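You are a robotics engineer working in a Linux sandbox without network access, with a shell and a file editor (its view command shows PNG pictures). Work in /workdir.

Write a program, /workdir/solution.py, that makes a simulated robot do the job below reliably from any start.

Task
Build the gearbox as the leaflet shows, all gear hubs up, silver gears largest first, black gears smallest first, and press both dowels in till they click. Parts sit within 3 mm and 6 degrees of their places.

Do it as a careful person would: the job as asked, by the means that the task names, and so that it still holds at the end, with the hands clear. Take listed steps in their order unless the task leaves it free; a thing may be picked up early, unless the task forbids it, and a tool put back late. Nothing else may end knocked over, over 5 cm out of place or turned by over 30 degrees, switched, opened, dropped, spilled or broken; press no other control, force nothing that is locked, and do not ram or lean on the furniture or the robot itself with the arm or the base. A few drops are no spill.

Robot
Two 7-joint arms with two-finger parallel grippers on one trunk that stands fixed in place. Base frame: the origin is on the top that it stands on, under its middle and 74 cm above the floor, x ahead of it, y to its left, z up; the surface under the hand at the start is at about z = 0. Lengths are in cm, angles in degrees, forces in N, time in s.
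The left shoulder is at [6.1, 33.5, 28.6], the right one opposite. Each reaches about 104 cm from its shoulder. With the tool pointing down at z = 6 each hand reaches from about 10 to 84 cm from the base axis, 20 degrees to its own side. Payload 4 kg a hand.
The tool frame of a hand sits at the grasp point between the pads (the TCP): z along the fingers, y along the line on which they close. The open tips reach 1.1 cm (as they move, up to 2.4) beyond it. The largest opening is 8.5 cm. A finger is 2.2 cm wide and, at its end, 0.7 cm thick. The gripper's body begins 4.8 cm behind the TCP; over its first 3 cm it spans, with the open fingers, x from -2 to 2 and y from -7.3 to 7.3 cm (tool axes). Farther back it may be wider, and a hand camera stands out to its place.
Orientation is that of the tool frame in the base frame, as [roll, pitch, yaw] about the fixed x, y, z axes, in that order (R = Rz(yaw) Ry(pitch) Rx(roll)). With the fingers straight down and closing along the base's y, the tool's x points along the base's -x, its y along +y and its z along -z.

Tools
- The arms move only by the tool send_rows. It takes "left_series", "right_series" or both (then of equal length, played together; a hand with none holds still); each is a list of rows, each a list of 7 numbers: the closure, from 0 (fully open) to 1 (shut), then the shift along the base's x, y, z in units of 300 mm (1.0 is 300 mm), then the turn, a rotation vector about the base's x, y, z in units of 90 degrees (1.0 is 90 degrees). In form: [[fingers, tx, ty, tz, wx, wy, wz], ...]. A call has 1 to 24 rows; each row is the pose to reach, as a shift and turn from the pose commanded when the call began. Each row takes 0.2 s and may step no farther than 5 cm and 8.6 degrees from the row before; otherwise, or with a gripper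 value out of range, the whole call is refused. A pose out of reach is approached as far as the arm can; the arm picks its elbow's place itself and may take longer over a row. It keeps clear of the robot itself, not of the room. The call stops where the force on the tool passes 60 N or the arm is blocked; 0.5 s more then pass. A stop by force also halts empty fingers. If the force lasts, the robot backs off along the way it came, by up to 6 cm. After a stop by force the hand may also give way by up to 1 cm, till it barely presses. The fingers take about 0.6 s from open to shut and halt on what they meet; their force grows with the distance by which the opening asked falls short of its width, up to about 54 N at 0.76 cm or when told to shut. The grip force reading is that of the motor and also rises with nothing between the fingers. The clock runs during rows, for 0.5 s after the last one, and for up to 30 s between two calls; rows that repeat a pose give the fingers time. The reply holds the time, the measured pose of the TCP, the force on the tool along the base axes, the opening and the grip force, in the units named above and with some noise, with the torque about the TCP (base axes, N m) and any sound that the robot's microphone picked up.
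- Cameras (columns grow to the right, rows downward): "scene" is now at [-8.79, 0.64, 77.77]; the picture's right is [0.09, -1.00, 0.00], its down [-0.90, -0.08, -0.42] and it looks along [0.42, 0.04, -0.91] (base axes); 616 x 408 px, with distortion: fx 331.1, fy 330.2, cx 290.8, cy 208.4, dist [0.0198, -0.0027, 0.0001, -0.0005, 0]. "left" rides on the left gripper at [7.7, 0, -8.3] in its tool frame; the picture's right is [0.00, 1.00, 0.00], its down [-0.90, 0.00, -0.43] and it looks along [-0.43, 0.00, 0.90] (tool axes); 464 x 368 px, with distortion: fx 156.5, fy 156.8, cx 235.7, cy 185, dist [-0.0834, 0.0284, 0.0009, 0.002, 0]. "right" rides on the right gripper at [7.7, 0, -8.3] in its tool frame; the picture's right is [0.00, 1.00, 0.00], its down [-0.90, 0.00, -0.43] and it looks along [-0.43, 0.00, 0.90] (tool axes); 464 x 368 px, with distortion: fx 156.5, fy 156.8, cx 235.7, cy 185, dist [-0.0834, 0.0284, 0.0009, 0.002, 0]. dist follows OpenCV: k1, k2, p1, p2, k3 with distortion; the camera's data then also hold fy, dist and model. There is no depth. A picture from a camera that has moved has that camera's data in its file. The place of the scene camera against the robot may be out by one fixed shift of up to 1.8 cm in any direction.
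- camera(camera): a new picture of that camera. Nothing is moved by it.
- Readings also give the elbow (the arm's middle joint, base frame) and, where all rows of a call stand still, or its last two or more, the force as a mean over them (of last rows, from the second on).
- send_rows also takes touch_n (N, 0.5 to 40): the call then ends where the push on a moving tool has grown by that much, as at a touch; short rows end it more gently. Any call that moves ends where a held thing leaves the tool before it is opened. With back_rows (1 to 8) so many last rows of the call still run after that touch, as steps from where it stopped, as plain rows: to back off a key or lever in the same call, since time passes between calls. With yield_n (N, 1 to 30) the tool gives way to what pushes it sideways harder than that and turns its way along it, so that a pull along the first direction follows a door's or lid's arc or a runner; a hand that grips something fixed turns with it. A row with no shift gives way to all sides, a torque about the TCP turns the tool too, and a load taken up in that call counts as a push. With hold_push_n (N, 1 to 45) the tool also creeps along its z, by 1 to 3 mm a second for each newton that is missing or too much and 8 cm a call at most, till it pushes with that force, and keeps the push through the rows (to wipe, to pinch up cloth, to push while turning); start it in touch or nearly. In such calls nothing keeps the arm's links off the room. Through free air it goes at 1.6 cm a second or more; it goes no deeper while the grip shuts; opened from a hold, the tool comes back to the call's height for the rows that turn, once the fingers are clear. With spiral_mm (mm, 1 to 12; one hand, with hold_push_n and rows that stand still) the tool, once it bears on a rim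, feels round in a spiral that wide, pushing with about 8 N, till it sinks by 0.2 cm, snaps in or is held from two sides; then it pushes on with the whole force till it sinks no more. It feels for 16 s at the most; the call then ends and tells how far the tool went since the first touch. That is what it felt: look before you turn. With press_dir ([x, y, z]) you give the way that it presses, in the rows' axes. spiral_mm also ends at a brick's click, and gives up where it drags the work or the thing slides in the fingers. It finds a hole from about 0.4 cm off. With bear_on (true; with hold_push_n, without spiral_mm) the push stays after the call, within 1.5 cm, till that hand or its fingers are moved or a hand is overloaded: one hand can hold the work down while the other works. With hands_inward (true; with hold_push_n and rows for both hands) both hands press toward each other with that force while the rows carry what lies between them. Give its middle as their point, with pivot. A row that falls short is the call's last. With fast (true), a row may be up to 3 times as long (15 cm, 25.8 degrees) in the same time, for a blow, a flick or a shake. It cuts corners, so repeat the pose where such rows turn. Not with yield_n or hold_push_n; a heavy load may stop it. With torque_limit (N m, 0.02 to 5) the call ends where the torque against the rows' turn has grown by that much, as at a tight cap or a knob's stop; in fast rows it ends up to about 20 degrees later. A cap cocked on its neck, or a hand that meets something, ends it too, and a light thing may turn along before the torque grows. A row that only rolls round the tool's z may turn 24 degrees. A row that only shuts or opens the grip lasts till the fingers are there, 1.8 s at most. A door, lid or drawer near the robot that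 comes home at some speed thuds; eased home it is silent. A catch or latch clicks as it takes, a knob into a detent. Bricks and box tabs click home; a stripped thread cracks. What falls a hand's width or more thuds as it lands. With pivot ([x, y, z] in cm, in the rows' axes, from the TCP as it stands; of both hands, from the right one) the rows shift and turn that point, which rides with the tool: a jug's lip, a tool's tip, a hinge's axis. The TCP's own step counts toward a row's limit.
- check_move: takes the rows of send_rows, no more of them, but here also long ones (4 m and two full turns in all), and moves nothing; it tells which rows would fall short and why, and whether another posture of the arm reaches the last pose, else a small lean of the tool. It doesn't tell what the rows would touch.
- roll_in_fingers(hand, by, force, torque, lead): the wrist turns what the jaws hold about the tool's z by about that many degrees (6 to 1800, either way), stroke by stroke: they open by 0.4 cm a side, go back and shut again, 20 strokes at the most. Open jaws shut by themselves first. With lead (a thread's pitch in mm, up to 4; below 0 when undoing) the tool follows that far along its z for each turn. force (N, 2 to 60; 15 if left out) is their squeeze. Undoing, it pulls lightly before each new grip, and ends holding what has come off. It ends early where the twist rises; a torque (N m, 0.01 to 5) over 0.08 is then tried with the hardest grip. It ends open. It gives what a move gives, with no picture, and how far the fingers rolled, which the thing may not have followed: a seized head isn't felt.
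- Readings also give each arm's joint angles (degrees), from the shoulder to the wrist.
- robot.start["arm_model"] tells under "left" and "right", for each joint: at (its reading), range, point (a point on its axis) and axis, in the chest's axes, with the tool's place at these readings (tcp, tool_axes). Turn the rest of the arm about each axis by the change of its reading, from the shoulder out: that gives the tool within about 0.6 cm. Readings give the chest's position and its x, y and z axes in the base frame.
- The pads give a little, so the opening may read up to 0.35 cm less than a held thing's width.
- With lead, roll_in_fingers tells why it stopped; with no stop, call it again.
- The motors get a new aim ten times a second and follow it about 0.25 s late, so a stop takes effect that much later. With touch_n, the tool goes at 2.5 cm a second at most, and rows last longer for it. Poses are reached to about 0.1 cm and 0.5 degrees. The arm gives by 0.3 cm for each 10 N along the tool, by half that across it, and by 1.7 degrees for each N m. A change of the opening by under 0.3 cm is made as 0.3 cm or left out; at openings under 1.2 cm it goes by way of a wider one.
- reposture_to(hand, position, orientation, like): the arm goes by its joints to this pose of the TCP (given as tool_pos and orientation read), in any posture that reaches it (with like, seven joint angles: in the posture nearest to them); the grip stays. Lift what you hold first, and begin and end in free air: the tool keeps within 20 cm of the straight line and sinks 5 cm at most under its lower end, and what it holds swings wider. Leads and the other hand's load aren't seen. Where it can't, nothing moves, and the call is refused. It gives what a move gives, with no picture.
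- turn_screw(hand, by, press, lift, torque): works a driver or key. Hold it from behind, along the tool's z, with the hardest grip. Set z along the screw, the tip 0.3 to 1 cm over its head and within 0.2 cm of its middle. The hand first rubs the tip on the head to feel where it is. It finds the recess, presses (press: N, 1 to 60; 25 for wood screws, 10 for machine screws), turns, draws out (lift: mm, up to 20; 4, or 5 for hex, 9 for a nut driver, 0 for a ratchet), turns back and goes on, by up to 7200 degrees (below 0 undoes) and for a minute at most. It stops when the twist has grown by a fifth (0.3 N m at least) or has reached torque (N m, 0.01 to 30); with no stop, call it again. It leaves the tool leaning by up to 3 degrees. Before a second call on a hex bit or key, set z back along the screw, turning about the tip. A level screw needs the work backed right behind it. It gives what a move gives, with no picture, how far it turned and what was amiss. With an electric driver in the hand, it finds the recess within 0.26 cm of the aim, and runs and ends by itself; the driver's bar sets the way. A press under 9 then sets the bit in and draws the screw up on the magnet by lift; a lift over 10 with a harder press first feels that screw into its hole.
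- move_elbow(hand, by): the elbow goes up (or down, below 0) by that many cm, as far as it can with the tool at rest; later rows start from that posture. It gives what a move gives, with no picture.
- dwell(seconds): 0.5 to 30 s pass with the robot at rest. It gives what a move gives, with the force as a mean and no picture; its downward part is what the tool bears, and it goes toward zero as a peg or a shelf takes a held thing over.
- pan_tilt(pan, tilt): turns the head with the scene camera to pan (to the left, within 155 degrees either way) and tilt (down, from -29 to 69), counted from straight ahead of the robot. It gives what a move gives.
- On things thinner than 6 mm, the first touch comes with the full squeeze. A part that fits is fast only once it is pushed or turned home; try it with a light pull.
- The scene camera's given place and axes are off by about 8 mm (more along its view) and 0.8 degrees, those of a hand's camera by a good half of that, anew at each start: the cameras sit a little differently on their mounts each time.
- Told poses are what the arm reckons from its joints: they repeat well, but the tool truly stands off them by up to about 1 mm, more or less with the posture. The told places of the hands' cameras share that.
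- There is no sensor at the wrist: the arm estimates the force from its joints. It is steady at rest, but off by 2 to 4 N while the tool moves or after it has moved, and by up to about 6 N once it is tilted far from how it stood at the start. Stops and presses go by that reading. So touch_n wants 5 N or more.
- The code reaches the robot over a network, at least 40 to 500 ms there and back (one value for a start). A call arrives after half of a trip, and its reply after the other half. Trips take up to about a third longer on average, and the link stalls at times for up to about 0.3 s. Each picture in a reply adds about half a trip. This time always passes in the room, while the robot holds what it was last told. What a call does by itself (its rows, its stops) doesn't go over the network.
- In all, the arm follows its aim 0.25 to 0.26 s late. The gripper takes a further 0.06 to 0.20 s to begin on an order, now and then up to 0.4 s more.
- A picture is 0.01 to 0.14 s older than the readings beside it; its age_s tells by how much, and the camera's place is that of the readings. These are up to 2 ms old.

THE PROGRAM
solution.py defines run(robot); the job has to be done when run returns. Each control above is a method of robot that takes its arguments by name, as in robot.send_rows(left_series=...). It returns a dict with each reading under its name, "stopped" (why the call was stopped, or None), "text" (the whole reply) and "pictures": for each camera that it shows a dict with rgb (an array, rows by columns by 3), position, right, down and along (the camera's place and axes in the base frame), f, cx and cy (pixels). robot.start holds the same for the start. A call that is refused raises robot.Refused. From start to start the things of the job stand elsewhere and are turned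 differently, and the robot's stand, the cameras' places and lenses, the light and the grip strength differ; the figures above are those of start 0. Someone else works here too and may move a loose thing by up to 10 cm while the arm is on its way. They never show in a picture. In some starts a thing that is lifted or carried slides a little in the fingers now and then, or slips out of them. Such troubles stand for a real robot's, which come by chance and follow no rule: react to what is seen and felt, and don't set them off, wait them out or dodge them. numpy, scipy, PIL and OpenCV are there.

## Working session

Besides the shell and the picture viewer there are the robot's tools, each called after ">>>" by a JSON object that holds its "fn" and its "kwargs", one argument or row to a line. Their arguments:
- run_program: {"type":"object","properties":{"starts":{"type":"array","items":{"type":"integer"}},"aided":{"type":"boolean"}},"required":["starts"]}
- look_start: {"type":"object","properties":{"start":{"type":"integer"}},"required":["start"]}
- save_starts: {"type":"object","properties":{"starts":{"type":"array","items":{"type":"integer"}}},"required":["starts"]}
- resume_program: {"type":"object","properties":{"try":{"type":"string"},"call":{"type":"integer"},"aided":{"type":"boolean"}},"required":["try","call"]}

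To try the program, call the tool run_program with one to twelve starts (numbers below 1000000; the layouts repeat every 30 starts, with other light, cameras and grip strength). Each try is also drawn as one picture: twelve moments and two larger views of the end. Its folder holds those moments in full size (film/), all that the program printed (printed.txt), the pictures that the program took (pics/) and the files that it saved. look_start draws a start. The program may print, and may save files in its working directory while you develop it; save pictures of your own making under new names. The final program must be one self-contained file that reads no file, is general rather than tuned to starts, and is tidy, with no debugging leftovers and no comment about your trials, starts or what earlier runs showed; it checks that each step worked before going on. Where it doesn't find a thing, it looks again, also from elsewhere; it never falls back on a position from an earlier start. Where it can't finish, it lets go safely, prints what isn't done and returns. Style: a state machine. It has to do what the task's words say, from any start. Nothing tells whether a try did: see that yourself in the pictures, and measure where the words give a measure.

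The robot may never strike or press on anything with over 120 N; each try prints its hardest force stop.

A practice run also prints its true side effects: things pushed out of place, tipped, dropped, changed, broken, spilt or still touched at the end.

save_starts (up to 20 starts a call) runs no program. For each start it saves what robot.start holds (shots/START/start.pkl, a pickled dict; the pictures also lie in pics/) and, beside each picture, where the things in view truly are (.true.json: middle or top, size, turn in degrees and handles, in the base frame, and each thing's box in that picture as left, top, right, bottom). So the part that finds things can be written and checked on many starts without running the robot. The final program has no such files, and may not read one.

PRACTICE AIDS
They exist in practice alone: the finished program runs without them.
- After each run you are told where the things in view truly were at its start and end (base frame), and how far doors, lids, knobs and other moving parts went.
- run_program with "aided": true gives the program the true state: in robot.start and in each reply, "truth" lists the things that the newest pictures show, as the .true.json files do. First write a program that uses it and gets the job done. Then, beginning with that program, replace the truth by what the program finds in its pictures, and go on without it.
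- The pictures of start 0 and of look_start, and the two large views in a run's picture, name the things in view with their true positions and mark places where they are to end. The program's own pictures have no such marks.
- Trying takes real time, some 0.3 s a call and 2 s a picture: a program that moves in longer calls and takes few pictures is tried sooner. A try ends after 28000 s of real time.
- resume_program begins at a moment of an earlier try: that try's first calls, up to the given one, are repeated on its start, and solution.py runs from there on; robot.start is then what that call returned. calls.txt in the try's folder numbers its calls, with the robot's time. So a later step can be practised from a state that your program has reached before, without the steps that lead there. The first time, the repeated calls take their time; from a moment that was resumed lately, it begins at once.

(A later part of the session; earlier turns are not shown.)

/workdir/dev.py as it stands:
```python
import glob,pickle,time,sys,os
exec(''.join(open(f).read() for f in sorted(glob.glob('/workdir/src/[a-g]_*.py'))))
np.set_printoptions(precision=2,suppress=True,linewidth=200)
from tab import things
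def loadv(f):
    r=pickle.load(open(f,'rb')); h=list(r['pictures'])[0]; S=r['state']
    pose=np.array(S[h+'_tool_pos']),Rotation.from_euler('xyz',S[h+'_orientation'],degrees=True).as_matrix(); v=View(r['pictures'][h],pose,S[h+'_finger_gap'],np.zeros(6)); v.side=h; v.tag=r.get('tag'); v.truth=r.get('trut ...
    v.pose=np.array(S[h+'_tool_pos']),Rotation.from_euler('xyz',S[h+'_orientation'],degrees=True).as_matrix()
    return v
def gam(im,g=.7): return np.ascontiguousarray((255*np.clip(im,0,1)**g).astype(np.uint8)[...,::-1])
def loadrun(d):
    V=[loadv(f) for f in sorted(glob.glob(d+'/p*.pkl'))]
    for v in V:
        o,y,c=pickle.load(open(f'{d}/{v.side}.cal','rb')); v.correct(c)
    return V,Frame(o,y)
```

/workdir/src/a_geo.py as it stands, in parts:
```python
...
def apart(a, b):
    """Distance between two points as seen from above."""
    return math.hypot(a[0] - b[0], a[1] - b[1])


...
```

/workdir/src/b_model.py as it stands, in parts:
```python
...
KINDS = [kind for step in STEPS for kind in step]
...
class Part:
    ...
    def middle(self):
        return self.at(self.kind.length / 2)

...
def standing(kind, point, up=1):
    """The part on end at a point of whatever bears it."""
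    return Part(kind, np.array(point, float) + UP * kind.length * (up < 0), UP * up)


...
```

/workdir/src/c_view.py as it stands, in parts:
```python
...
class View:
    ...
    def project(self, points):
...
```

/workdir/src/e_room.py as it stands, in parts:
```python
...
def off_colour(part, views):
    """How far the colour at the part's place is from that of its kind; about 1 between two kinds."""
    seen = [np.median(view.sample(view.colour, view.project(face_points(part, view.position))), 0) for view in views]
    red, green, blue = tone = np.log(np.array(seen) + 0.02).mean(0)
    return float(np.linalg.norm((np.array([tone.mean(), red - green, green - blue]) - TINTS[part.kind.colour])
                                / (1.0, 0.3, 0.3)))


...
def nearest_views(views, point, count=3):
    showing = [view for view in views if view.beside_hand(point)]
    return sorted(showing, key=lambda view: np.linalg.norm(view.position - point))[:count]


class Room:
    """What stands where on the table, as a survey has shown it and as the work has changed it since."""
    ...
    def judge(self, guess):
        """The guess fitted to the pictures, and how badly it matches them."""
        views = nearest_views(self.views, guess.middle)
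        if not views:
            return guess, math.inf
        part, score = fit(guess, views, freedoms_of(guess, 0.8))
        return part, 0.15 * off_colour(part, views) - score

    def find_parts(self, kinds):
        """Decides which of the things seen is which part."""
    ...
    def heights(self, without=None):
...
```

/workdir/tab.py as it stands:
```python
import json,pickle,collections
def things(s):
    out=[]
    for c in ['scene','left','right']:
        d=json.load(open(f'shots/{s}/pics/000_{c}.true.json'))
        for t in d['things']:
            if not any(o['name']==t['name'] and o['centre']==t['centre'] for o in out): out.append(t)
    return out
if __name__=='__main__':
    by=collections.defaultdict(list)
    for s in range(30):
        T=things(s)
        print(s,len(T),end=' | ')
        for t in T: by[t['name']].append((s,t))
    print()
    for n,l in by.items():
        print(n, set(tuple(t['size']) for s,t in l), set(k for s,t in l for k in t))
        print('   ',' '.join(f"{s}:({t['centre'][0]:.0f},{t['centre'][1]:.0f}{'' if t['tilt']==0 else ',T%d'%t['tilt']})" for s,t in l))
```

>>> {"fn": "run_program", "kwargs": {
  "starts": [60,61,62,63,64,65,66,67,68,69,70,71],
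  "aided": true
}}

```text
start 60: the program ran to its end; ended at 154 s after 66 calls; force stops 0; side effects: none; picture: runs/021_start60/film.png
truly, at the start (base frame, cm): black mainshaft middle [39.5, -19.3, 6.7], turned -108.0 degrees; silver layshaft middle [37.9, -24.0, 6.0], turned -108.0 degrees; short kick spindle middle [26.5, -29.1, 3.8], turned 76.0 degrees; largest silver gear middle [32.8, 23.9, 0.8], turned 77.0 degrees; large silver gear middle [45.9, 39.0, 0.8], turned 89.0 degrees; medium silver gear middle [28.7, 32.0, 0.8], turned 136.0 degrees; small silver gear middle [42.2, 47.6, 0.8], turned 39.0 degrees; small black gear middle [18.0, 4.7, 0.8], turned -166.0 degrees; medium black gear middle [7.5, 15.9, 0.8], turned 87.0 degrees; large black gear middle [28.6, 44.3, 0.8], turned 79.0 degrees; kick pinion middle [14.5, -35.1, 0.8], turned -96.0 degrees; kick ratchet middle [51.8, -39.9, 0.5], turned -113.0 degrees; sealed bearing middle [22.3, -1.9, 0.5], turned -7.0 degrees; sealed bearing middle [42.7, 2.6, 0.5], turned -165.0 degrees; hollow dowel middle [23.5, -12.8, 0.6], turned 56.0 degrees; hollow dowel middle [48.4, -25.2, 0.6], turned 124.0 degrees
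truly, at the end (base frame, cm): black mainshaft middle [39.5, -19.3, 6.7], turned -108.0 degrees; silver layshaft middle [37.9, -24.0, 6.0], turned -108.0 degrees; short kick spindle middle [26.5, -29.1, 3.8], turned 76.0 degrees; largest silver gear middle [32.8, 23.9, 0.8], turned 77.0 degrees; large silver gear middle [45.9, 39.0, 0.8], turned 89.0 degrees; medium silver gear middle [28.7, 32.0, 0.8], turned 136.0 degrees; small silver gear middle [42.2, 47.6, 0.8], turned 39.0 degrees; small black gear middle [18.0, 4.7, 0.8], turned -166.0 degrees; medium black gear middle [7.5, 15.9, 0.8], turned 87.0 degrees; large black gear middle [28.6, 44.3, 0.8], turned 79.0 degrees; kick pinion middle [14.5, -35.1, 0.8], turned -96.0 degrees; kick ratchet middle [51.8, -39.9, 0.5], turned -113.0 degrees; sealed bearing middle [22.3, -1.9, 0.5], turned -7.0 degrees; sealed bearing middle [42.7, 2.6, 0.5], turned -165.0 degrees; hollow dowel middle [23.5, -12.8, 0.6], turned 56.0 degrees; hollow dowel middle [48.4, -25.2, 0.6], turned 124.0 degrees
16
Not fitted: short kick spindle (kick), silver layshaft (lay), black mainshaft (main), kick pinion (kick), largest silver gear (lay), kick ratchet (kick), small black gear (main), large silver gear (lay), medium black gear (main), medium silver gear (lay), large black gear (main), small silver gear (lay), sealed bearing (main), sealed bearing (lay), hollow dowel (near boss), hollow dowel (far boss)
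time 154.2 calls 66 pics 26 cpu 16

start 61: the program ran to its end; ended at 124 s after 66 calls; force stops 0; side effects: none; picture: runs/021_start61/film.png
truly, at the start (base frame, cm): black mainshaft middle [47.5, -27.8, 6.7], turned -94.0 degrees; silver layshaft middle [47.1, -32.8, 6.0], turned -94.0 degrees; short kick spindle middle [40.4, -41.0, 3.8], turned 75.0 degrees; largest silver gear middle [56.5, 28.1, 0.8], turned 45.0 degrees; large silver gear middle [39.3, 20.8, 0.8], turned 45.0 degrees; medium silver gear middle [26.1, 30.7, 0.8], turned -176.0 degrees; small silver gear middle [28.3, 17.9, 0.8], turned -25.0 degrees; small black gear middle [48.2, 2.6, 0.8], turned 160.0 degrees; medium black gear middle [48.6, 34.2, 0.8], turned 86.0 degrees; large black gear middle [18.7, 18.7, 0.8], turned 154.0 degrees; kick pinion middle [15.9, -10.0, 0.8], turned 20.0 degrees; kick ratchet middle [16.4, -33.0, 0.5], turned 111.0 degrees; sealed bearing middle [20.4, -2.4, 0.5], turned 101.0 degrees; sealed bearing middle [33.0, -24.1, 0.5], turned -113.0 degrees; hollow dowel middle [18.1, -16.0, 0.6], turned -31.0 degrees; hollow dowel middle [38.4, -20.5, 0.6], turned 148.0 degrees
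truly, at the end (base frame, cm): black mainshaft middle [47.5, -27.8, 6.7], turned -94.0 degrees; silver layshaft middle [47.1, -32.8, 6.0], turned -94.0 degrees; short kick spindle middle [40.4, -41.0, 3.8], turned 75.0 degrees; largest silver gear middle [56.5, 28.1, 0.8], turned 45.0 degrees; large silver gear middle [39.3, 20.8, 0.8], turned 45.0 degrees; medium silver gear middle [26.1, 30.7, 0.8], turned -176.0 degrees; small silver gear middle [28.3, 17.9, 0.8], turned -25.0 degrees; small black gear middle [48.2, 2.6, 0.8], turned 160.0 degrees; medium black gear middle [48.6, 34.2, 0.8], turned 86.0 degrees; large black gear middle [18.7, 18.7, 0.8], turned 154.0 degrees; kick pinion middle [15.9, -10.0, 0.8], turned 20.0 degrees; kick ratchet middle [16.4, -33.0, 0.5], turned 111.0 degrees; sealed bearing middle [20.4, -2.4, 0.5], turned 101.0 degrees; sealed bearing middle [33.0, -24.1, 0.5], turned -113.0 degrees; hollow dowel middle [18.1, -16.0, 0.6], turned -31.0 degrees; hollow dowel middle [38.4, -20.5, 0.6], turned 148.0 degrees
16
Not fitted: short kick spindle (kick), silver layshaft (lay), black mainshaft (main), kick pinion (kick), largest silver gear (lay), kick ratchet (kick), small black gear (main), large silver gear (lay), medium black gear (main), medium silver gear (lay), large black gear (main), small silver gear (lay), sealed bearing (main), sealed bearing (lay), hollow dowel (near boss), hollow dowel (far boss)
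time 124.3 calls 66 pics 26 cpu 15

start 62: the program ran to its end; ended at 131 s after 66 calls; force stops 0; side effects: none; picture: runs/021_start62/film.png
truly, at the start (base frame, cm): black mainshaft middle [33.4, -30.7, 6.7], turned -63.0 degrees; silver layshaft middle [35.7, -35.1, 6.0], turned -63.0 degrees; short kick spindle middle [16.7, -33.7, 3.8], turned 111.0 degrees; largest silver gear middle [41.0, 28.6, 0.8], turned 149.0 degrees; large silver gear middle [21.0, 8.4, 0.8], turned -153.0 degrees; medium silver gear middle [45.5, -6.8, 0.8], turned -163.0 degrees; small silver gear middle [8.4, 16.1, 0.8], turned -179.0 degrees; small black gear middle [12.7, -7.2, 0.8], turned -82.0 degrees; medium black gear middle [45.8, 20.3, 0.8], turned -52.0 degrees; large black gear middle [30.3, 37.7, 0.8], turned -76.0 degrees; kick pinion middle [45.6, -19.2, 0.8], turned 125.0 degrees; kick ratchet middle [20.8, -7.8, 0.5], turned -132.0 degrees; sealed bearing middle [21.7, -27.6, 0.5], turned 100.0 degrees; sealed bearing middle [11.0, -43.4, 0.5], turned 132.0 degrees; hollow dowel middle [22.6, -16.5, 0.6], turned -161.0 degrees; hollow dowel middle [42.2, -51.8, 0.6], turned 86.0 degrees
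truly, at the end (base frame, cm): black mainshaft middle [33.4, -30.7, 6.7], turned -63.0 degrees; silver layshaft middle [35.7, -35.1, 6.0], turned -63.0 degrees; short kick spindle middle [16.7, -33.7, 3.8], turned 111.0 degrees; largest silver gear middle [41.0, 28.6, 0.8], turned 149.0 degrees; large silver gear middle [21.0, 8.4, 0.8], turned -153.0 degrees; medium silver gear middle [45.5, -6.8, 0.8], turned -163.0 degrees; small silver gear middle [8.4, 16.1, 0.8], turned -179.0 degrees; small black gear middle [12.7, -7.2, 0.8], turned -82.0 degrees; medium black gear middle [45.8, 20.3, 0.8], turned -52.0 degrees; large black gear middle [30.3, 37.7, 0.8], turned -76.0 degrees; kick pinion middle [45.6, -19.2, 0.8], turned 125.0 degrees; kick ratchet middle [20.8, -7.8, 0.5], turned -132.0 degrees; sealed bearing middle [21.7, -27.6, 0.5], turned 100.0 degrees; hollow dowel middle [22.6, -16.5, 0.6], turned -161.0 degrees; hollow dowel middle [42.2, -51.8, 0.6], turned 86.0 degrees; folded orange t-shirt middle [30.0, 70.8, 2.9], turned -89.0 degrees
16
Not fitted: short kick spindle (kick), silver layshaft (lay), black mainshaft (main), kick pinion (kick), largest silver gear (lay), kick ratchet (kick), small black gear (main), large silver gear (lay), medium black gear (main), medium silver gear (lay), large black gear (main), small silver gear (lay), sealed bearing (main), sealed bearing (lay), hollow dowel (near boss), hollow dowel (far boss)
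time 130.7 calls 66 pics 26 cpu 15

start 63: the program ran to its end; ended at 141 s after 66 calls; force stops 0; side effects: none; picture: runs/021_start63/film.png
truly, at the start (base frame, cm): black mainshaft middle [37.0, -26.4, 6.7], turned -91.0 degrees; silver layshaft middle [36.9, -31.4, 6.0], turned -91.0 degrees; short kick spindle middle [20.3, -40.1, 3.8], turned -2.0 degrees; largest silver gear middle [33.5, 15.7, 0.8], turned -55.0 degrees; large silver gear middle [29.7, 38.0, 0.8], turned -94.0 degrees; medium silver gear middle [42.2, 31.5, 0.8], turned 36.0 degrees; small silver gear middle [42.0, 3.6, 0.8], turned 90.0 degrees; small black gear middle [42.6, -8.9, 0.8], turned -116.0 degrees; medium black gear middle [31.8, 31.0, 0.8], turned -100.0 degrees; large black gear middle [42.9, 10.2, 0.8], turned -47.0 degrees; kick pinion middle [10.1, -18.6, 0.8], turned 175.0 degrees; kick ratchet middle [17.8, -25.3, 0.5], turned -169.0 degrees; sealed bearing middle [39.9, -54.4, 0.5], turned -142.0 degrees; sealed bearing middle [44.2, -23.5, 0.5], turned 47.0 degrees; hollow dowel middle [45.9, -17.2, 0.6], turned 165.0 degrees; hollow dowel middle [21.9, -32.0, 0.6], turned 57.0 degrees
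truly, at the end (base frame, cm): black mainshaft middle [37.0, -26.4, 6.7], turned -91.0 degrees; silver layshaft middle [36.9, -31.4, 6.0], turned -91.0 degrees; short kick spindle middle [20.3, -40.1, 3.8], turned -2.0 degrees; largest silver gear middle [33.5, 15.7, 0.8], turned -55.0 degrees; large silver gear middle [29.7, 38.0, 0.8], turned -94.0 degrees; medium silver gear middle [42.2, 31.5, 0.8], turned 36.0 degrees; small silver gear middle [42.0, 3.6, 0.8], turned 90.0 degrees; small black gear middle [42.6, -8.9, 0.8], turned -116.0 degrees; medium black gear middle [31.8, 31.0, 0.8], turned -100.0 degrees; large black gear middle [42.9, 10.2, 0.8], turned -47.0 degrees; kick pinion middle [10.1, -18.6, 0.8], turned 175.0 degrees; kick ratchet middle [17.8, -25.3, 0.5], turned -169.0 degrees; sealed bearing middle [39.9, -54.4, 0.5], turned -142.0 degrees; sealed bearing middle [44.2, -23.5, 0.5], turned 47.0 degrees; hollow dowel middle [45.9, -17.2, 0.6], turned 165.0 degrees; hollow dowel middle [21.9, -32.0, 0.6], turned 57.0 degrees
16
Not fitted: short kick spindle (kick), silver layshaft (lay), black mainshaft (main), kick pinion (kick), largest silver gear (lay), kick ratchet (kick), small black gear (main), large silver gear (lay), medium black gear (main), medium silver gear (lay), large black gear (main), small silver gear (lay), sealed bearing (main), sealed bearing (lay), hollow dowel (near boss), hollow dowel (far boss)
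time 140.6 calls 66 pics 26 cpu 16

start 64: the program ran to its end; ended at 126 s after 66 calls; force stops 0; side effects: none; picture: runs/021_start64/film.png
truly, at the start (base frame, cm): black mainshaft middle [41.2, -33.1, 6.7], turned -85.0 degrees; silver layshaft middle [41.7, -38.0, 6.0], turned -85.0 degrees; short kick spindle middle [52.0, -34.4, 3.8], turned 133.0 degrees; largest silver gear middle [17.7, 24.2, 0.8], turned -90.0 degrees; large silver gear middle [21.2, 16.0, 0.8], turned -31.0 degrees; medium silver gear middle [40.9, 19.4, 0.8], turned 88.0 degrees; small silver gear middle [47.0, 18.8, 0.8], turned 37.0 degrees; small black gear middle [16.7, 7.1, 0.8], turned 125.0 degrees; medium black gear middle [17.9, -3.5, 0.8], turned -42.0 degrees; large black gear middle [56.8, 33.5, 0.8], turned -155.0 degrees; kick pinion middle [28.8, -27.5, 0.8], turned -104.0 degrees; kick ratchet middle [45.3, -13.8, 0.5], turned 89.0 degrees; sealed bearing middle [46.6, -18.3, 0.5], turned -91.0 degrees; sealed bearing middle [16.3, -10.9, 0.5], turned -86.0 degrees; hollow dowel middle [44.9, -33.0, 0.6], turned -12.0 degrees; hollow dowel middle [21.2, -34.3, 0.6], turned 11.0 degrees
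truly, at the end (base frame, cm): black mainshaft middle [41.2, -33.1, 6.7], turned -85.0 degrees; silver layshaft middle [41.7, -38.0, 6.0], turned -85.0 degrees; short kick spindle middle [52.0, -34.4, 3.8], turned 133.0 degrees; largest silver gear middle [17.7, 24.2, 0.8], turned -90.0 degrees; large silver gear middle [21.2, 16.0, 0.8], turned -31.0 degrees; medium silver gear middle [40.9, 19.4, 0.8], turned 88.0 degrees; small silver gear middle [47.0, 18.8, 0.8], turned 37.0 degrees; small black gear middle [16.7, 7.1, 0.8], turned 125.0 degrees; medium black gear middle [17.9, -3.5, 0.8], turned -42.0 degrees; large black gear middle [56.8, 33.5, 0.8], turned -155.0 degrees; kick pinion middle [28.8, -27.5, 0.8], turned -104.0 degrees; kick ratchet middle [45.3, -13.8, 0.5], turned 89.0 degrees; sealed bearing middle [46.6, -18.3, 0.5], turned -91.0 degrees; sealed bearing middle [16.3, -10.9, 0.5], turned -86.0 degrees; hollow dowel middle [44.9, -33.0, 0.6], turned -12.0 degrees; hollow dowel middle [21.2, -34.3, 0.6], turned 11.0 degrees
16
Not fitted: short kick spindle (kick), silver layshaft (lay), black mainshaft (main), kick pinion (kick), largest silver gear (lay), kick ratchet (kick), small black gear (main), large silver gear (lay), medium black gear (main), medium silver gear (lay), large black gear (main), small silver gear (lay), sealed bearing (main), sealed bearing (lay), hollow dowel (near boss), hollow dowel (far boss)
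time 126.2 calls 66 pics 26 cpu 14

start 65: the program ran to its end; ended at 125 s after 66 calls; force stops 0; side effects: none; picture: runs/021_start65/film.png
truly, at the start (base frame, cm): black mainshaft middle [45.6, -16.7, 6.7], turned -77.0 degrees; silver layshaft middle [46.7, -21.6, 6.0], turned -77.0 degrees; short kick spindle middle [28.0, -27.8, 3.8], turned 154.0 degrees; largest silver gear middle [43.3, 9.8, 0.8], turned -55.0 degrees; large silver gear middle [39.5, 48.2, 0.8], turned -121.0 degrees; medium silver gear middle [48.7, 43.7, 0.8], turned 64.0 degrees; small silver gear middle [30.7, 33.7, 0.8], turned 44.0 degrees; small black gear middle [14.9, 41.8, 0.8], turned 26.0 degrees; medium black gear middle [18.1, 13.6, 0.8], turned -141.0 degrees; large black gear middle [48.3, 23.4, 0.8], turned 115.0 degrees; kick pinion middle [13.8, 0.5, 0.8], turned 68.0 degrees; kick ratchet middle [47.0, -3.8, 0.5], turned 5.0 degrees; sealed bearing middle [38.4, -24.3, 0.5], turned -54.0 degrees; sealed bearing middle [20.0, -4.2, 0.5], turned -106.0 degrees; hollow dowel middle [17.4, -18.5, 0.6], turned -106.0 degrees; hollow dowel middle [32.4, -40.4, 0.6], turned 79.0 degrees
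truly, at the end (base frame, cm): black mainshaft middle [45.6, -16.7, 6.7], turned -77.0 degrees; silver layshaft middle [46.7, -21.6, 6.0], turned -77.0 degrees; short kick spindle middle [28.0, -27.8, 3.8], turned 154.0 degrees; largest silver gear middle [43.3, 9.8, 0.8], turned -55.0 degrees; large silver gear middle [39.5, 48.2, 0.8], turned -121.0 degrees; medium silver gear middle [48.7, 43.7, 0.8], turned 64.0 degrees; small silver gear middle [30.7, 33.7, 0.8], turned 44.0 degrees; small black gear middle [14.9, 41.8, 0.8], turned 26.0 degrees; medium black gear middle [18.1, 13.6, 0.8], turned -141.0 degrees; large black gear middle [48.3, 23.4, 0.8], turned 115.0 degrees; kick pinion middle [13.8, 0.5, 0.8], turned 68.0 degrees; kick ratchet middle [47.0, -3.8, 0.5], turned 5.0 degrees; sealed bearing middle [38.4, -24.3, 0.5], turned -54.0 degrees; sealed bearing middle [20.0, -4.2, 0.5], turned -106.0 degrees; hollow dowel middle [17.4, -18.5, 0.6], turned -106.0 degrees; hollow dowel middle [32.4, -40.4, 0.6], turned 79.0 degrees
16
Not fitted: short kick spindle (kick), silver layshaft (lay), black mainshaft (main), kick pinion (kick), largest silver gear (lay), kick ratchet (kick), small black gear (main), large silver gear (lay), medium black gear (main), medium silver gear (lay), large black gear (main), small silver gear (lay), sealed bearing (main), sealed bearing (lay), hollow dowel (near boss), hollow dowel (far boss)
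time 124.5 calls 66 pics 26 cpu 16

start 66: the program ran to its end; ended at 131 s after 66 calls; force stops 0; side effects: none; picture: runs/021_start66/film.png
truly, at the start (base frame, cm): black mainshaft middle [44.1, -24.0, 6.7], turned -85.0 degrees; silver layshaft middle [44.5, -29.0, 6.0], turned -85.0 degrees; short kick spindle middle [18.8, -0.1, 3.8], turned 77.0 degrees; largest silver gear middle [34.4, 34.9, 0.8], turned 116.0 degrees; large silver gear middle [45.7, 9.4, 0.8], turned -21.0 degrees; medium silver gear middle [29.2, 26.7, 0.8], turned 96.0 degrees; small silver gear middle [43.9, 32.7, 0.8], turned 127.0 degrees; small black gear middle [19.8, 14.8, 0.8], turned -45.0 degrees; medium black gear middle [17.6, 27.3, 0.8], turned 128.0 degrees; large black gear middle [15.3, 39.0, 0.8], turned 21.0 degrees; kick pinion middle [18.6, 7.5, 0.8], turned 56.0 degrees; kick ratchet middle [24.7, 5.4, 0.5], turned -79.0 degrees; sealed bearing middle [44.8, -14.3, 0.5], turned -164.0 degrees; sealed bearing middle [53.4, -22.6, 0.5], turned -140.0 degrees; hollow dowel middle [28.9, -11.9, 1.7], turned 0.0 degrees; hollow dowel middle [33.2, -38.9, 0.6], turned -6.0 degrees
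truly, at the end (base frame, cm): black mainshaft middle [44.1, -24.0, 6.7], turned -85.0 degrees; silver layshaft middle [44.5, -29.0, 6.0], turned -85.0 degrees; short kick spindle middle [18.8, -0.1, 3.8], turned 77.0 degrees; largest silver gear middle [34.4, 34.9, 0.8], turned 116.0 degrees; large silver gear middle [45.7, 9.4, 0.8], turned -21.0 degrees; medium silver gear middle [29.2, 26.7, 0.8], turned 96.0 degrees; small silver gear middle [43.9, 32.7, 0.8], turned 127.0 degrees; small black gear middle [19.8, 14.8, 0.8], turned -45.0 degrees; medium black gear middle [17.6, 27.3, 0.8], turned 128.0 degrees; large black gear middle [15.3, 39.0, 0.8], turned 21.0 degrees; kick pinion middle [18.6, 7.5, 0.8], turned 56.0 degrees; kick ratchet middle [24.7, 5.4, 0.5], turned -79.0 degrees; sealed bearing middle [44.8, -14.3, 0.5], turned -164.0 degrees; sealed bearing middle [53.4, -22.6, 0.5], turned -140.0 degrees; hollow dowel middle [28.9, -11.9, 1.7], turned 0.0 degrees; hollow dowel middle [33.2, -38.9, 0.6], turned -6.0 degrees
15
Not fitted: short kick spindle (kick), silver layshaft (lay), black mainshaft (main), kick pinion (kick), largest silver gear (lay), kick ratchet (kick), small black gear (main), large silver gear (lay), medium black gear (main), medium silver gear (lay), large black gear (main), small silver gear (lay), sealed bearing (main), sealed bearing (lay), hollow dowel (near boss), hollow dowel (far boss)
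time 130.9 calls 66 pics 26 cpu 15

start 67: the program ran to its end; ended at 127 s after 66 calls; force stops 0; side effects: none; picture: runs/021_start67/film.png
truly, at the start (base frame, cm): black mainshaft middle [38.3, -30.1, 6.7], turned -86.0 degrees; silver layshaft middle [38.6, -35.1, 6.0], turned -86.0 degrees; short kick spindle middle [28.5, -21.0, 4.6], turned 17.0 degrees; largest silver gear middle [18.1, 31.5, 0.8], turned 135.0 degrees; large silver gear middle [28.3, 13.3, 0.8], turned 21.0 degrees; medium silver gear middle [15.3, -6.3, 0.8], turned 175.0 degrees; small silver gear middle [44.6, 4.6, 0.8], turned -174.0 degrees; small black gear middle [41.9, 11.4, 0.8], turned 107.0 degrees; medium black gear middle [51.8, 14.2, 0.8], turned -9.0 degrees; large black gear middle [43.0, 27.9, 0.8], turned 171.0 degrees; kick pinion middle [44.5, -7.9, 0.8], turned 43.0 degrees; kick ratchet middle [26.2, -28.2, 0.5], turned -61.0 degrees; sealed bearing middle [18.5, -15.4, 0.5], turned -116.0 degrees; sealed bearing middle [31.1, -55.7, 0.5], turned 113.0 degrees; hollow dowel middle [42.0, -11.2, 0.6], turned 155.0 degrees; hollow dowel middle [51.0, -36.6, 0.6], turned -90.0 degrees
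truly, at the end (base frame, cm): black mainshaft middle [38.3, -30.1, 6.7], turned -86.0 degrees; silver layshaft middle [38.6, -35.1, 6.0], turned -86.0 degrees; short kick spindle middle [28.5, -21.0, 4.6], turned 17.0 degrees; largest silver gear middle [18.1, 31.5, 0.8], turned 135.0 degrees; large silver gear middle [28.3, 13.3, 0.8], turned 21.0 degrees; medium silver gear middle [15.3, -6.3, 0.8], turned 175.0 degrees; small silver gear middle [44.6, 4.6, 0.8], turned -174.0 degrees; small black gear middle [41.9, 11.4, 0.8], turned 107.0 degrees; medium black gear middle [51.8, 14.2, 0.8], turned -9.0 degrees; large black gear middle [43.0, 27.9, 0.8], turned 171.0 degrees; kick pinion middle [44.5, -7.9, 0.8], turned 43.0 degrees; kick ratchet middle [26.2, -28.2, 0.5], turned -61.0 degrees; sealed bearing middle [18.5, -15.4, 0.5], turned -116.0 degrees; sealed bearing middle [31.1, -55.7, 0.5], turned 113.0 degrees; hollow dowel middle [42.0, -11.2, 0.6], turned 155.0 degrees; hollow dowel middle [51.0, -36.6, 0.6], turned -90.0 degrees
14
Not fitted: short kick spindle (kick), silver layshaft (lay), black mainshaft (main), kick pinion (kick), largest silver gear (lay), kick ratchet (kick), small black gear (main), large silver gear (lay), medium black gear (main), medium silver gear (lay), large black gear (main), small silver gear (lay), sealed bearing (main), sealed bearing (lay), hollow dowel (near boss), hollow dowel (far boss)
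time 127.2 calls 66 pics 26 cpu 16

start 68: the program ran to its end; ended at 128 s after 66 calls; force stops 0; side effects: none; picture: runs/021_start68/film.png
truly, at the start (base frame, cm): black mainshaft middle [39.3, -27.1, 6.7], turned -93.0 degrees; silver layshaft middle [39.0, -32.1, 6.0], turned -93.0 degrees; short kick spindle middle [44.5, -6.9, 0.9], turned -160.0 degrees; largest silver gear middle [24.0, 37.6, 0.8], turned 84.0 degrees; large silver gear middle [7.9, 14.0, 0.8], turned -50.0 degrees; medium silver gear middle [46.7, 42.4, 0.8], turned -9.0 degrees; small silver gear middle [17.0, 13.1, 0.8], turned -105.0 degrees; small black gear middle [26.8, 15.8, 0.8], turned 168.0 degrees; medium black gear middle [41.1, 15.4, 0.8], turned -163.0 degrees; large black gear middle [42.1, 2.8, 0.8], turned 1.0 degrees; kick pinion middle [14.7, -12.5, 0.8], turned 21.0 degrees; kick ratchet middle [25.8, -26.2, 0.5], turned 27.0 degrees; sealed bearing middle [13.0, -0.6, 0.5], turned -69.0 degrees; sealed bearing middle [40.2, -10.8, 0.5], turned 143.0 degrees; hollow dowel middle [48.9, -40.6, 0.6], turned -62.0 degrees; hollow dowel middle [45.4, -33.9, 0.6], turned 137.0 degrees
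truly, at the end (base frame, cm): black mainshaft middle [39.3, -27.1, 6.7], turned -93.0 degrees; silver layshaft middle [39.0, -32.1, 6.0], turned -93.0 degrees; short kick spindle middle [44.5, -6.9, 0.9], turned -160.0 degrees; largest silver gear middle [24.0, 37.6, 0.8], turned 84.0 degrees; large silver gear middle [7.9, 14.0, 0.8], turned -50.0 degrees; medium silver gear middle [46.7, 42.4, 0.8], turned -9.0 degrees; small silver gear middle [17.0, 13.1, 0.8], turned -105.0 degrees; small black gear middle [26.8, 15.8, 0.8], turned 168.0 degrees; medium black gear middle [41.1, 15.4, 0.8], turned -163.0 degrees; large black gear middle [42.1, 2.8, 0.8], turned 1.0 degrees; kick pinion middle [14.7, -12.5, 0.8], turned 21.0 degrees; kick ratchet middle [25.8, -26.2, 0.5], turned 27.0 degrees; sealed bearing middle [13.0, -0.6, 0.5], turned -69.0 degrees; sealed bearing middle [40.2, -10.8, 0.5], turned 143.0 degrees; hollow dowel middle [48.9, -40.6, 0.6], turned -62.0 degrees; hollow dowel middle [45.4, -33.9, 0.6], turned 137.0 degrees
15
Not fitted: short kick spindle (kick), silver layshaft (lay), black mainshaft (main), kick pinion (kick), largest silver gear (lay), kick ratchet (kick), small black gear (main), large silver gear (lay), medium black gear (main), medium silver gear (lay), large black gear (main), small silver gear (lay), sealed bearing (main), sealed bearing (lay), hollow dowel (near boss), hollow dowel (far boss)
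time 128.3 calls 66 pics 26 cpu 16

start 69: the program ran to its end; ended at 126 s after 66 calls; force stops 0; side effects: none; picture: runs/021_start69/film.png
truly, at the start (base frame, cm): black mainshaft middle [38.7, -20.0, 6.7], turned -82.0 degrees; silver layshaft middle [39.4, -24.9, 6.0], turned -82.0 degrees; short kick spindle middle [50.3, -31.2, 3.8], turned 49.0 degrees; largest silver gear middle [23.5, 9.5, 0.8], turned -98.0 degrees; large silver gear middle [29.1, 40.9, 0.8], turned 10.0 degrees; medium silver gear middle [20.4, 34.2, 0.8], turned -141.0 degrees; small silver gear middle [35.0, 32.6, 0.8], turned 49.0 degrees; small black gear middle [43.7, 36.1, 0.8], turned 73.0 degrees; medium black gear middle [41.1, 21.8, 0.8], turned 156.0 degrees; large black gear middle [47.3, 5.5, 0.8], turned -142.0 degrees; kick pinion middle [21.7, -6.6, 0.8], turned -96.0 degrees; kick ratchet middle [47.0, -7.0, 0.5], turned 27.0 degrees; sealed bearing middle [34.4, -42.3, 0.5], turned -166.0 degrees; sealed bearing middle [20.3, -24.8, 0.5], turned 24.0 degrees; hollow dowel middle [28.8, -29.5, 0.6], turned -79.0 degrees; hollow dowel middle [31.8, -18.1, 0.6], turned 52.0 degrees
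truly, at the end (base frame, cm): black mainshaft middle [38.7, -20.0, 6.7], turned -82.0 degrees; silver layshaft middle [39.4, -24.9, 6.0], turned -82.0 degrees; short kick spindle middle [50.3, -31.2, 3.8], turned 49.0 degrees; largest silver gear middle [23.5, 9.5, 0.8], turned -98.0 degrees; large silver gear middle [29.1, 40.9, 0.8], turned 10.0 degrees; medium silver gear middle [20.4, 34.2, 0.8], turned -141.0 degrees; small silver gear middle [35.0, 32.6, 0.8], turned 49.0 degrees; small black gear middle [43.7, 36.1, 0.8], turned 73.0 degrees; medium black gear middle [41.1, 21.8, 0.8], turned 156.0 degrees; large black gear middle [47.3, 5.5, 0.8], turned -142.0 degrees; kick pinion middle [21.7, -6.6, 0.8], turned -96.0 degrees; kick ratchet middle [47.0, -7.0, 0.5], turned 27.0 degrees; sealed bearing middle [34.4, -42.3, 0.5], turned -166.0 degrees; sealed bearing middle [20.3, -24.8, 0.5], turned 24.0 degrees; hollow dowel middle [28.8, -29.5, 0.6], turned -79.0 degrees; hollow dowel middle [31.8, -18.1, 0.6], turned 52.0 degrees
16
Not fitted: short kick spindle (kick), silver layshaft (lay), black mainshaft (main), kick pinion (kick), largest silver gear (lay), kick ratchet (kick), small black gear (main), large silver gear (lay), medium black gear (main), medium silver gear (lay), large black gear (main), small silver gear (lay), sealed bearing (main), sealed bearing (lay), hollow dowel (near boss), hollow dowel (far boss)
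time 126.1 calls 66 pics 26 cpu 15

start 70: the program ran to its end; ended at 139 s after 66 calls; force stops 0; side effects: none; picture: runs/021_start70/film.png
truly, at the start (base frame, cm): black mainshaft middle [43.5, -8.7, 6.7], turned -94.0 degrees; silver layshaft middle [43.2, -13.7, 6.0], turned -94.0 degrees; short kick spindle middle [28.5, -23.8, 3.8], turned -103.0 degrees; largest silver gear middle [14.1, 7.1, 0.8], turned -103.0 degrees; large silver gear middle [51.7, 31.3, 0.8], turned -125.0 degrees; medium silver gear middle [13.4, 21.6, 0.8], turned 89.0 degrees; small silver gear middle [42.6, 12.1, 0.8], turned 89.0 degrees; small black gear middle [14.5, -9.5, 0.8], turned 169.0 degrees; medium black gear middle [37.0, 27.5, 0.8], turned 175.0 degrees; large black gear middle [35.4, 38.9, 0.8], turned 75.0 degrees; kick pinion middle [47.3, -34.8, 0.8], turned 106.0 degrees; kick ratchet middle [1.1, -25.6, 0.5], turned -25.0 degrees; sealed bearing middle [42.6, 6.3, 0.5], turned -8.0 degrees; sealed bearing middle [13.3, -24.7, 0.5], turned 102.0 degrees; hollow dowel middle [31.1, -37.6, 0.6], turned -125.0 degrees; hollow dowel middle [42.2, -4.9, 0.6], turned -59.0 degrees
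truly, at the end (base frame, cm): black mainshaft middle [43.5, -8.7, 6.7], turned -94.0 degrees; silver layshaft middle [43.2, -13.7, 6.0], turned -94.0 degrees; short kick spindle middle [28.5, -23.8, 3.8], turned -103.0 degrees; largest silver gear middle [14.1, 7.1, 0.8], turned -103.0 degrees; large silver gear middle [51.7, 31.3, 0.8], turned -125.0 degrees; medium silver gear middle [13.4, 21.6, 0.8], turned 89.0 degrees; small silver gear middle [42.6, 12.1, 0.8], turned 89.0 degrees; small black gear middle [14.5, -9.5, 0.8], turned 169.0 degrees; medium black gear middle [37.0, 27.5, 0.8], turned 175.0 degrees; large black gear middle [35.4, 38.9, 0.8], turned 75.0 degrees; kick pinion middle [47.3, -34.8, 0.8], turned 106.0 degrees; kick ratchet middle [1.1, -25.6, 0.5], turned -25.0 degrees; sealed bearing middle [42.6, 6.3, 0.5], turned -8.0 degrees; sealed bearing middle [13.3, -24.7, 0.5], turned 102.0 degrees; hollow dowel middle [31.1, -37.6, 0.6], turned -125.0 degrees; hollow dowel middle [42.2, -4.9, 0.6], turned -59.0 degrees
12
Not fitted: short kick spindle (kick), silver layshaft (lay), black mainshaft (main), kick pinion (kick), largest silver gear (lay), kick ratchet (kick), small black gear (main), large silver gear (lay), medium black gear (main), medium silver gear (lay), large black gear (main), small silver gear (lay), sealed bearing (main), sealed bearing (lay), hollow dowel (near boss), hollow dowel (far boss)
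time 138.4 calls 66 pics 26 cpu 15

start 71: the program ran to its end; ended at 138 s after 66 calls; force stops 0; side effects: none; picture: runs/021_start71/film.png
truly, at the start (base frame, cm): black mainshaft middle [42.8, -17.4, 6.7], turned -92.0 degrees; silver layshaft middle [42.5, -22.4, 6.0], turned -92.0 degrees; short kick spindle middle [30.3, -24.5, 3.8], turned 25.0 degrees; largest silver gear middle [12.1, 11.2, 0.8], turned 10.0 degrees; large silver gear middle [24.8, 45.3, 0.8], turned 72.0 degrees; medium silver gear middle [45.2, 20.9, 0.8], turned 106.0 degrees; small silver gear middle [32.2, 39.5, 0.8], turned 139.0 degrees; small black gear middle [49.5, 41.8, 0.8], turned 76.0 degrees; medium black gear middle [14.7, 22.9, 0.8], turned 122.0 degrees; large black gear middle [45.2, 33.4, 0.8], turned 89.0 degrees; kick pinion middle [24.8, -27.2, 0.8], turned -44.0 degrees; kick ratchet middle [25.2, -15.9, 0.5], turned -166.0 degrees; sealed bearing middle [46.8, -4.4, 0.5], turned -22.0 degrees; sealed bearing middle [10.2, -10.1, 0.5], turned 150.0 degrees; hollow dowel middle [26.5, -10.6, 0.6], turned -99.0 degrees; hollow dowel middle [48.6, -16.7, 0.6], turned 21.0 degrees
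truly, at the end (base frame, cm): black mainshaft middle [42.8, -17.4, 6.7], turned -92.0 degrees; silver layshaft middle [42.5, -22.4, 6.0], turned -92.0 degrees; short kick spindle middle [30.3, -24.5, 3.8], turned 25.0 degrees; largest silver gear middle [12.1, 11.2, 0.8], turned 10.0 degrees; large silver gear middle [24.8, 45.3, 0.8], turned 72.0 degrees; medium silver gear middle [45.2, 20.9, 0.8], turned 106.0 degrees; small silver gear middle [32.2, 39.5, 0.8], turned 139.0 degrees; small black gear middle [49.5, 41.8, 0.8], turned 76.0 degrees; medium black gear middle [14.7, 22.9, 0.8], turned 122.0 degrees; large black gear middle [45.2, 33.4, 0.8], turned 89.0 degrees; kick pinion middle [24.8, -27.2, 0.8], turned -44.0 degrees; kick ratchet middle [25.2, -15.9, 0.5], turned -166.0 degrees; sealed bearing middle [46.8, -4.4, 0.5], turned -22.0 degrees; sealed bearing middle [10.2, -10.1, 0.5], turned 150.0 degrees; hollow dowel middle [26.5, -10.6, 0.6], turned -99.0 degrees; hollow dowel middle [48.6, -16.7, 0.6], turned 21.0 degrees
16
Not fitted: short kick spindle (kick), silver layshaft (lay), black mainshaft (main), kick pinion (kick), largest silver gear (lay), kick ratchet (kick), small black gear (main), large silver gear (lay), medium black gear (main), medium silver gear (lay), large black gear (main), small silver gear (lay), sealed bearing (main), sealed bearing (lay), hollow dowel (near boss), hollow dowel (far boss)
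time 137.8 calls 66 pics 26 cpu 15
```

```bash
cd /workdir && du -sh runs && df -h . | tail -1 && cat >> dev.py <<'E'
def alltruth(V):
    T=[]
    for v in V:
        for t in v.truth or []:
            if not any(o['name']==t['name'] and apart(o['centre'],t['centre'])<.3 for o in T) and any(k.name==t['name'] for k in KINDS): T.append(t)
    return T
E
cat > t.py <<'E'
from dev import *
out=[]
for d in sys.argv[1:]:
    V,case=loadrun(d); V=V[:26]
    t0=time.time(); r=Room(V,case,[]); t1=time.time(); th=r.find_parts(KINDS); print(d[-2:],'time %.1f %.1f'%(t1-t0,time.time()-t1),len(r.loose),len(th),r.rack and (r.rack.origin[:2],r.rack.yaw))
    T=alltruth(V)
    for t in T:
        L=[p for p in r.loose if p.kind.name==t['name']]
        e=min([np.linalg.norm(p.middle-t['centre']) for p in L],default=99)
        if e>.4: print('   BAD',t['name'],t['centre'],round(e,2),[p.middle for p in L])
    own=[];false=[]
    for b in th:
        if not b: continue
        l=sorted(b.values(),key=lambda x:x[1]); p=l[0][0]; t=min(T,key=lambda t:apart(t['centre'],p.middle))
        if apart(t['centre'],p.middle)>1:
            if l[0][1]<-.05: false.append((p.kind.name[:12],p.middle.round(0).tolist(),round(l[0][1],2)))
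        else:
            c=b.get(t['name'],(0,0))[1]; o=min([x[1] for n,x in b.items() if n!=t['name']],default=0)
            if c>-.2 or o<c+.08: own.append(f"{''.join(w[:2] for w in t['name'].split()[:2])}{c:.2f}/{o:.2f}".replace('-0.','.'))
    if own or false: print('  ',*own,'   false',false)
    H=r.heights().bare; out.append(cv2.resize(cv2.applyColorMap((np.sqrt(H/27)*255).astype(np.uint8)[::-1,::-1],cv2.COLORMAP_TURBO),None,fx=.55,fy=.55))
    pickle.dump((r.fixed,[(p.kind.name,p.kind.place,p.foot,p.axis) for p in r.loose],r.rack and (r.rack.origin,r.rack.yaw)),open(d+'/room.pk','wb'))
out+=[out[0]*0]*(-len(out)%3)
cv2.imwrite('v/a.png',np.vstack([np.hstack(out[i:i+3]) for i in range(0,len(out),3)]))
E
python t.py runs/021_start*
```

```text
972M	runs
/dev/vda        252G  2.4G   79G   3% /
60 time 3.1 6.8 16 19 (array([ 36.9, -26.7]), 72)
   labl.36/.28 mebl.35/.31 smsi.44/.39 smbl.34/.35 kira.24/.18 sila.20/.13    false [('hollow dowel', [35.0, -37.0, 1.0], -0.17), ('silver laysh', [36.0, -29.0, 6.0], -0.08)]
61 time 3.1 6.5 16 18 (array([ 46.9, -35.9]), 86)
   labl.37/.30 mesi.51/.44 mebl.32/.30 smsi.51/.46 smbl.17/.19 sila.19/.16    false [('silver laysh', [46.0, -45.0, 6.0], -0.06), ('black mainsh', [46.0, -38.0, 7.0], -0.07)]
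62 time 3.0 6.9 16 19 (array([ 37.3, -37.9]), 116)
   labl.30/.24 mesi.38/.35 mebl.31/.29 smsi.28/.32 smbl.35/.35 sila.19/.14    false [('black mainsh', [-1.0, -31.0, 6.0], -0.06)]
63 time 3.0 6.9 16 20 (array([ 36.9, -34.7]), 90)
   lasi.48/.41 mesi.52/.45 mebl.33/.31 smsi.32/.33 smbl.20/.22 sila.20/.13    false [('black mainsh', [0.0, -4.0, 6.0], -0.1), ('silver laysh', [37.0, -43.0, 6.0], -0.06)]
64 time 3.1 6.8 16 18 (array([ 42.1, -41.1]), 94)
   lasi.56/.49 lasi.53/.46 mebl.39/.33 smsi.44/.38 smbl.31/.32 kira.19/.07 sila.21/.15    false [('black mainsh', [44.0, -50.0, 7.0], -0.07), ('silver laysh', [42.0, -43.0, 6.0], -0.05)]
65 time 3.2 7.0 16 18 (array([ 47.3, -24.3]), 102)
   mebl.37/.34 smsi.48/.41 smbl.25/.26 sila.17/.13    false [('silver laysh', [48.0, -26.0, 6.0], -0.06)]
66 time 3.1 6.6 15 18 (array([ 44.5, -31.9]), 94)
   BAD hollow dowel [28.9, -11.9, 1.7] 27.3 [array([ 32.92, -38.88,   0.6 ])]
   lasi.32/.30 labl.31/.25 mebl.43/.39 smsi.54/.46 smbl.34/.36 kira.32/.25 sila.18/.11    false [('hollow dowel', [48.0, -40.0, 1.0], -0.08)]
67 time 3.1 6.8 14 18 (array([ 38.9, -38.3]), 94)
   BAD short kick spindle [28.5, -21.0, 4.6] 99 []
   BAD kick ratchet [26.2, -28.2, 0.5] 99 []
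   lasi.41/.36 lasi.51/.48 labl.29/.25 mebl.27/.24 smsi.41/.34 smbl.29/.27 kira0.00/.08 sila.20/.18    false [('black mainsh', [39.0, -47.0, 7.0], -0.05), ('silver laysh', [39.0, -40.0, 6.0], -0.08)]
68 time 3.1 7.3 15 20 (array([ 38.9, -35.1]), 88)
   BAD kick ratchet [25.8, -26.2, 0.5] 99 []
   BAD hollow dowel [45.4, -33.9, 0.6] 0.67 [array([ 48.8 , -40.59,   0.6 ]), array([ 45.27, -34.16,   1.2 ])]
   lasi.43/.35 lasi.39/.35 mesi.50/.42 mebl.31/.27 smsi.42/.39 smbl.42/.37 kira0.00/.01 sila.16/.14    false [('hollow dowel', [-1.0, -5.0, 1.0], -0.08), ('black mainsh', [38.0, -44.0, 7.0], -0.06), ('silver laysh', [39.0, -37.0, 6.0], -0.06)]
69 time 3.1 6.1 16 18 (array([ 39.7, -27.9]), 98)
   labl.24/.16 mesi.41/.36 smsi.46/.41 mebl.33/.29 smbl.36/.33 sila.19/.15    false [('silver laysh', [41.0, -37.0, 6.0], -0.05), ('silver laysh', [40.0, -30.0, 6.0], -0.06)]
70 time 2.7 5.2 12 17 (array([ 42.9, -16.7]), 86)
   BAD short kick spindle [28.5, -23.8, 3.8] 99 []
   BAD kick pinion [47.3, -34.8, 0.8] 99 []
   BAD kick ratchet [1.1, -25.6, 0.5] 99 []
   BAD sealed bearing [13.3, -24.7, 0.5] 42.56 [array([42.47,  6.29,  0.5 ])]
   lasi.42/.34 labl.36/.30 mebl.39/.33 smsi.30/.29 smbl.32/.28 sila.18/.12 blma.17/.03    false [('short kick s', [28.0, -26.0, 1.0], -0.07)]
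71 time 2.8 6.1 16 19 (array([ 42.5, -25.1]), 88)
   lasi.44/.37 lasi.52/.45 labl.33/.26 mesi.38/.31 mebl.40/.36 smbl.30/.32 sila.16/.10    false [('silver laysh', [42.0, -34.0, 6.0], -0.06), ('silver laysh', [42.0, -27.0, 6.0], -0.06)]
```

View /workdir/v/a.png

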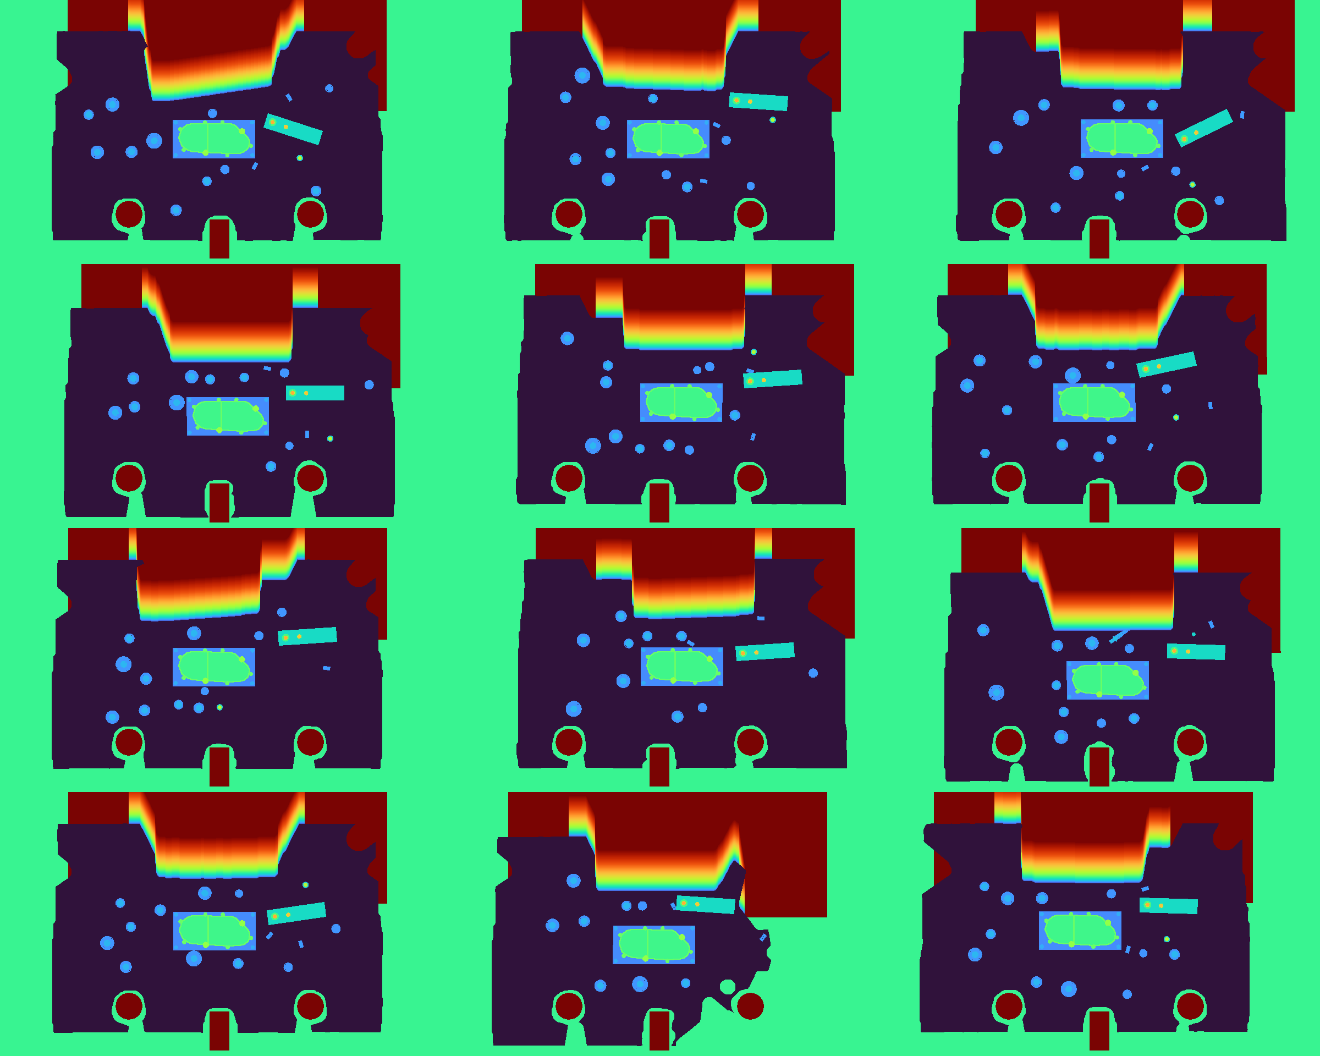

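```bash
cd /workdir && cat > t4.py <<'E'
from dev import *
V,case=loadrun('runs/021_start70'); ims=[]
for v in V[13:]: print(v.mat,np.log((v.mat[1]+.03)/(v.mat[[0,2]]+.03)),end=';')
for v in (V[19],V[23],V[24]): ims.append(gam(v.rgb))
row=[np.hstack(ims)]
for s,p in ((67,(26.2,-28.2,.5)),(68,(25.8,-26.2,.5))):
    V,case=loadrun(f'runs/021_start{s}'); p=np.array(p); ims=[]
    for v in nearest_views(V,p,6):
        u=v.project(p); im=cv2.getRectSubPix(gam(v.colour),(58,58),tuple(map(float,u))); ims.append(cv2.resize(im,None,fx=4,fy=4,interpolation=cv2.INTER_CUBIC))
        print(v.file[-8:],np.linalg.norm(v.position-p).round(0),end=' ')
    row.append(np.hstack(ims))
    k=KINDS[5]; r=Room(V,case,[]); pp,c=r.judge(standing(k,(p[0],p[1],0))); print(pp.middle,c,off_colour(pp,nearest_views(V,p)))
cv2.imwrite('v/a.png',np.vstack(row))
E
python t4.py
```

```text
[0.27 0.37 0.29] [0.29 0.22];[0.27 0.37 0.29] [0.29 0.22];[0.34 0.38 0.25] [0.1  0.38];[0.27 0.37 0.29] [0.29 0.22];[0.31 0.35 0.23] [0.11 0.38];[0.27 0.37 0.29] [0.29 0.22];[0.27 0.37 0.29] [0.29 0.22];[0.27 0.37 0.29] [0.29 0.22];[0.27 0.37 0.29] [0.29 0.22];[0.27 0.37 0.29] [0.29 0.22];[0.27 0.37 0.29] [0.29 0.22];[0.27 0.37 0.29] [0.29 0.22];[0.24 0.43 0.22] [0.55 0.6 ];p024.pkl 27.0 p005.pkl 29.0 p016.pkl 30.0 p018.pkl 30.0 p015.pkl 37.0 p002.pkl 37.0 [ 26.17 -28.43   0.5 ] -0.3122579199916607 0.41518923782872785
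p024.pkl 28.0 p005.pkl 28.0 p016.pkl 30.0 p003.pkl 31.0 p018.pkl 31.0 p002.pkl 37.0 [ 25.76 -26.3    0.5 ] -0.2754447193499032 0.5013755748300924
```

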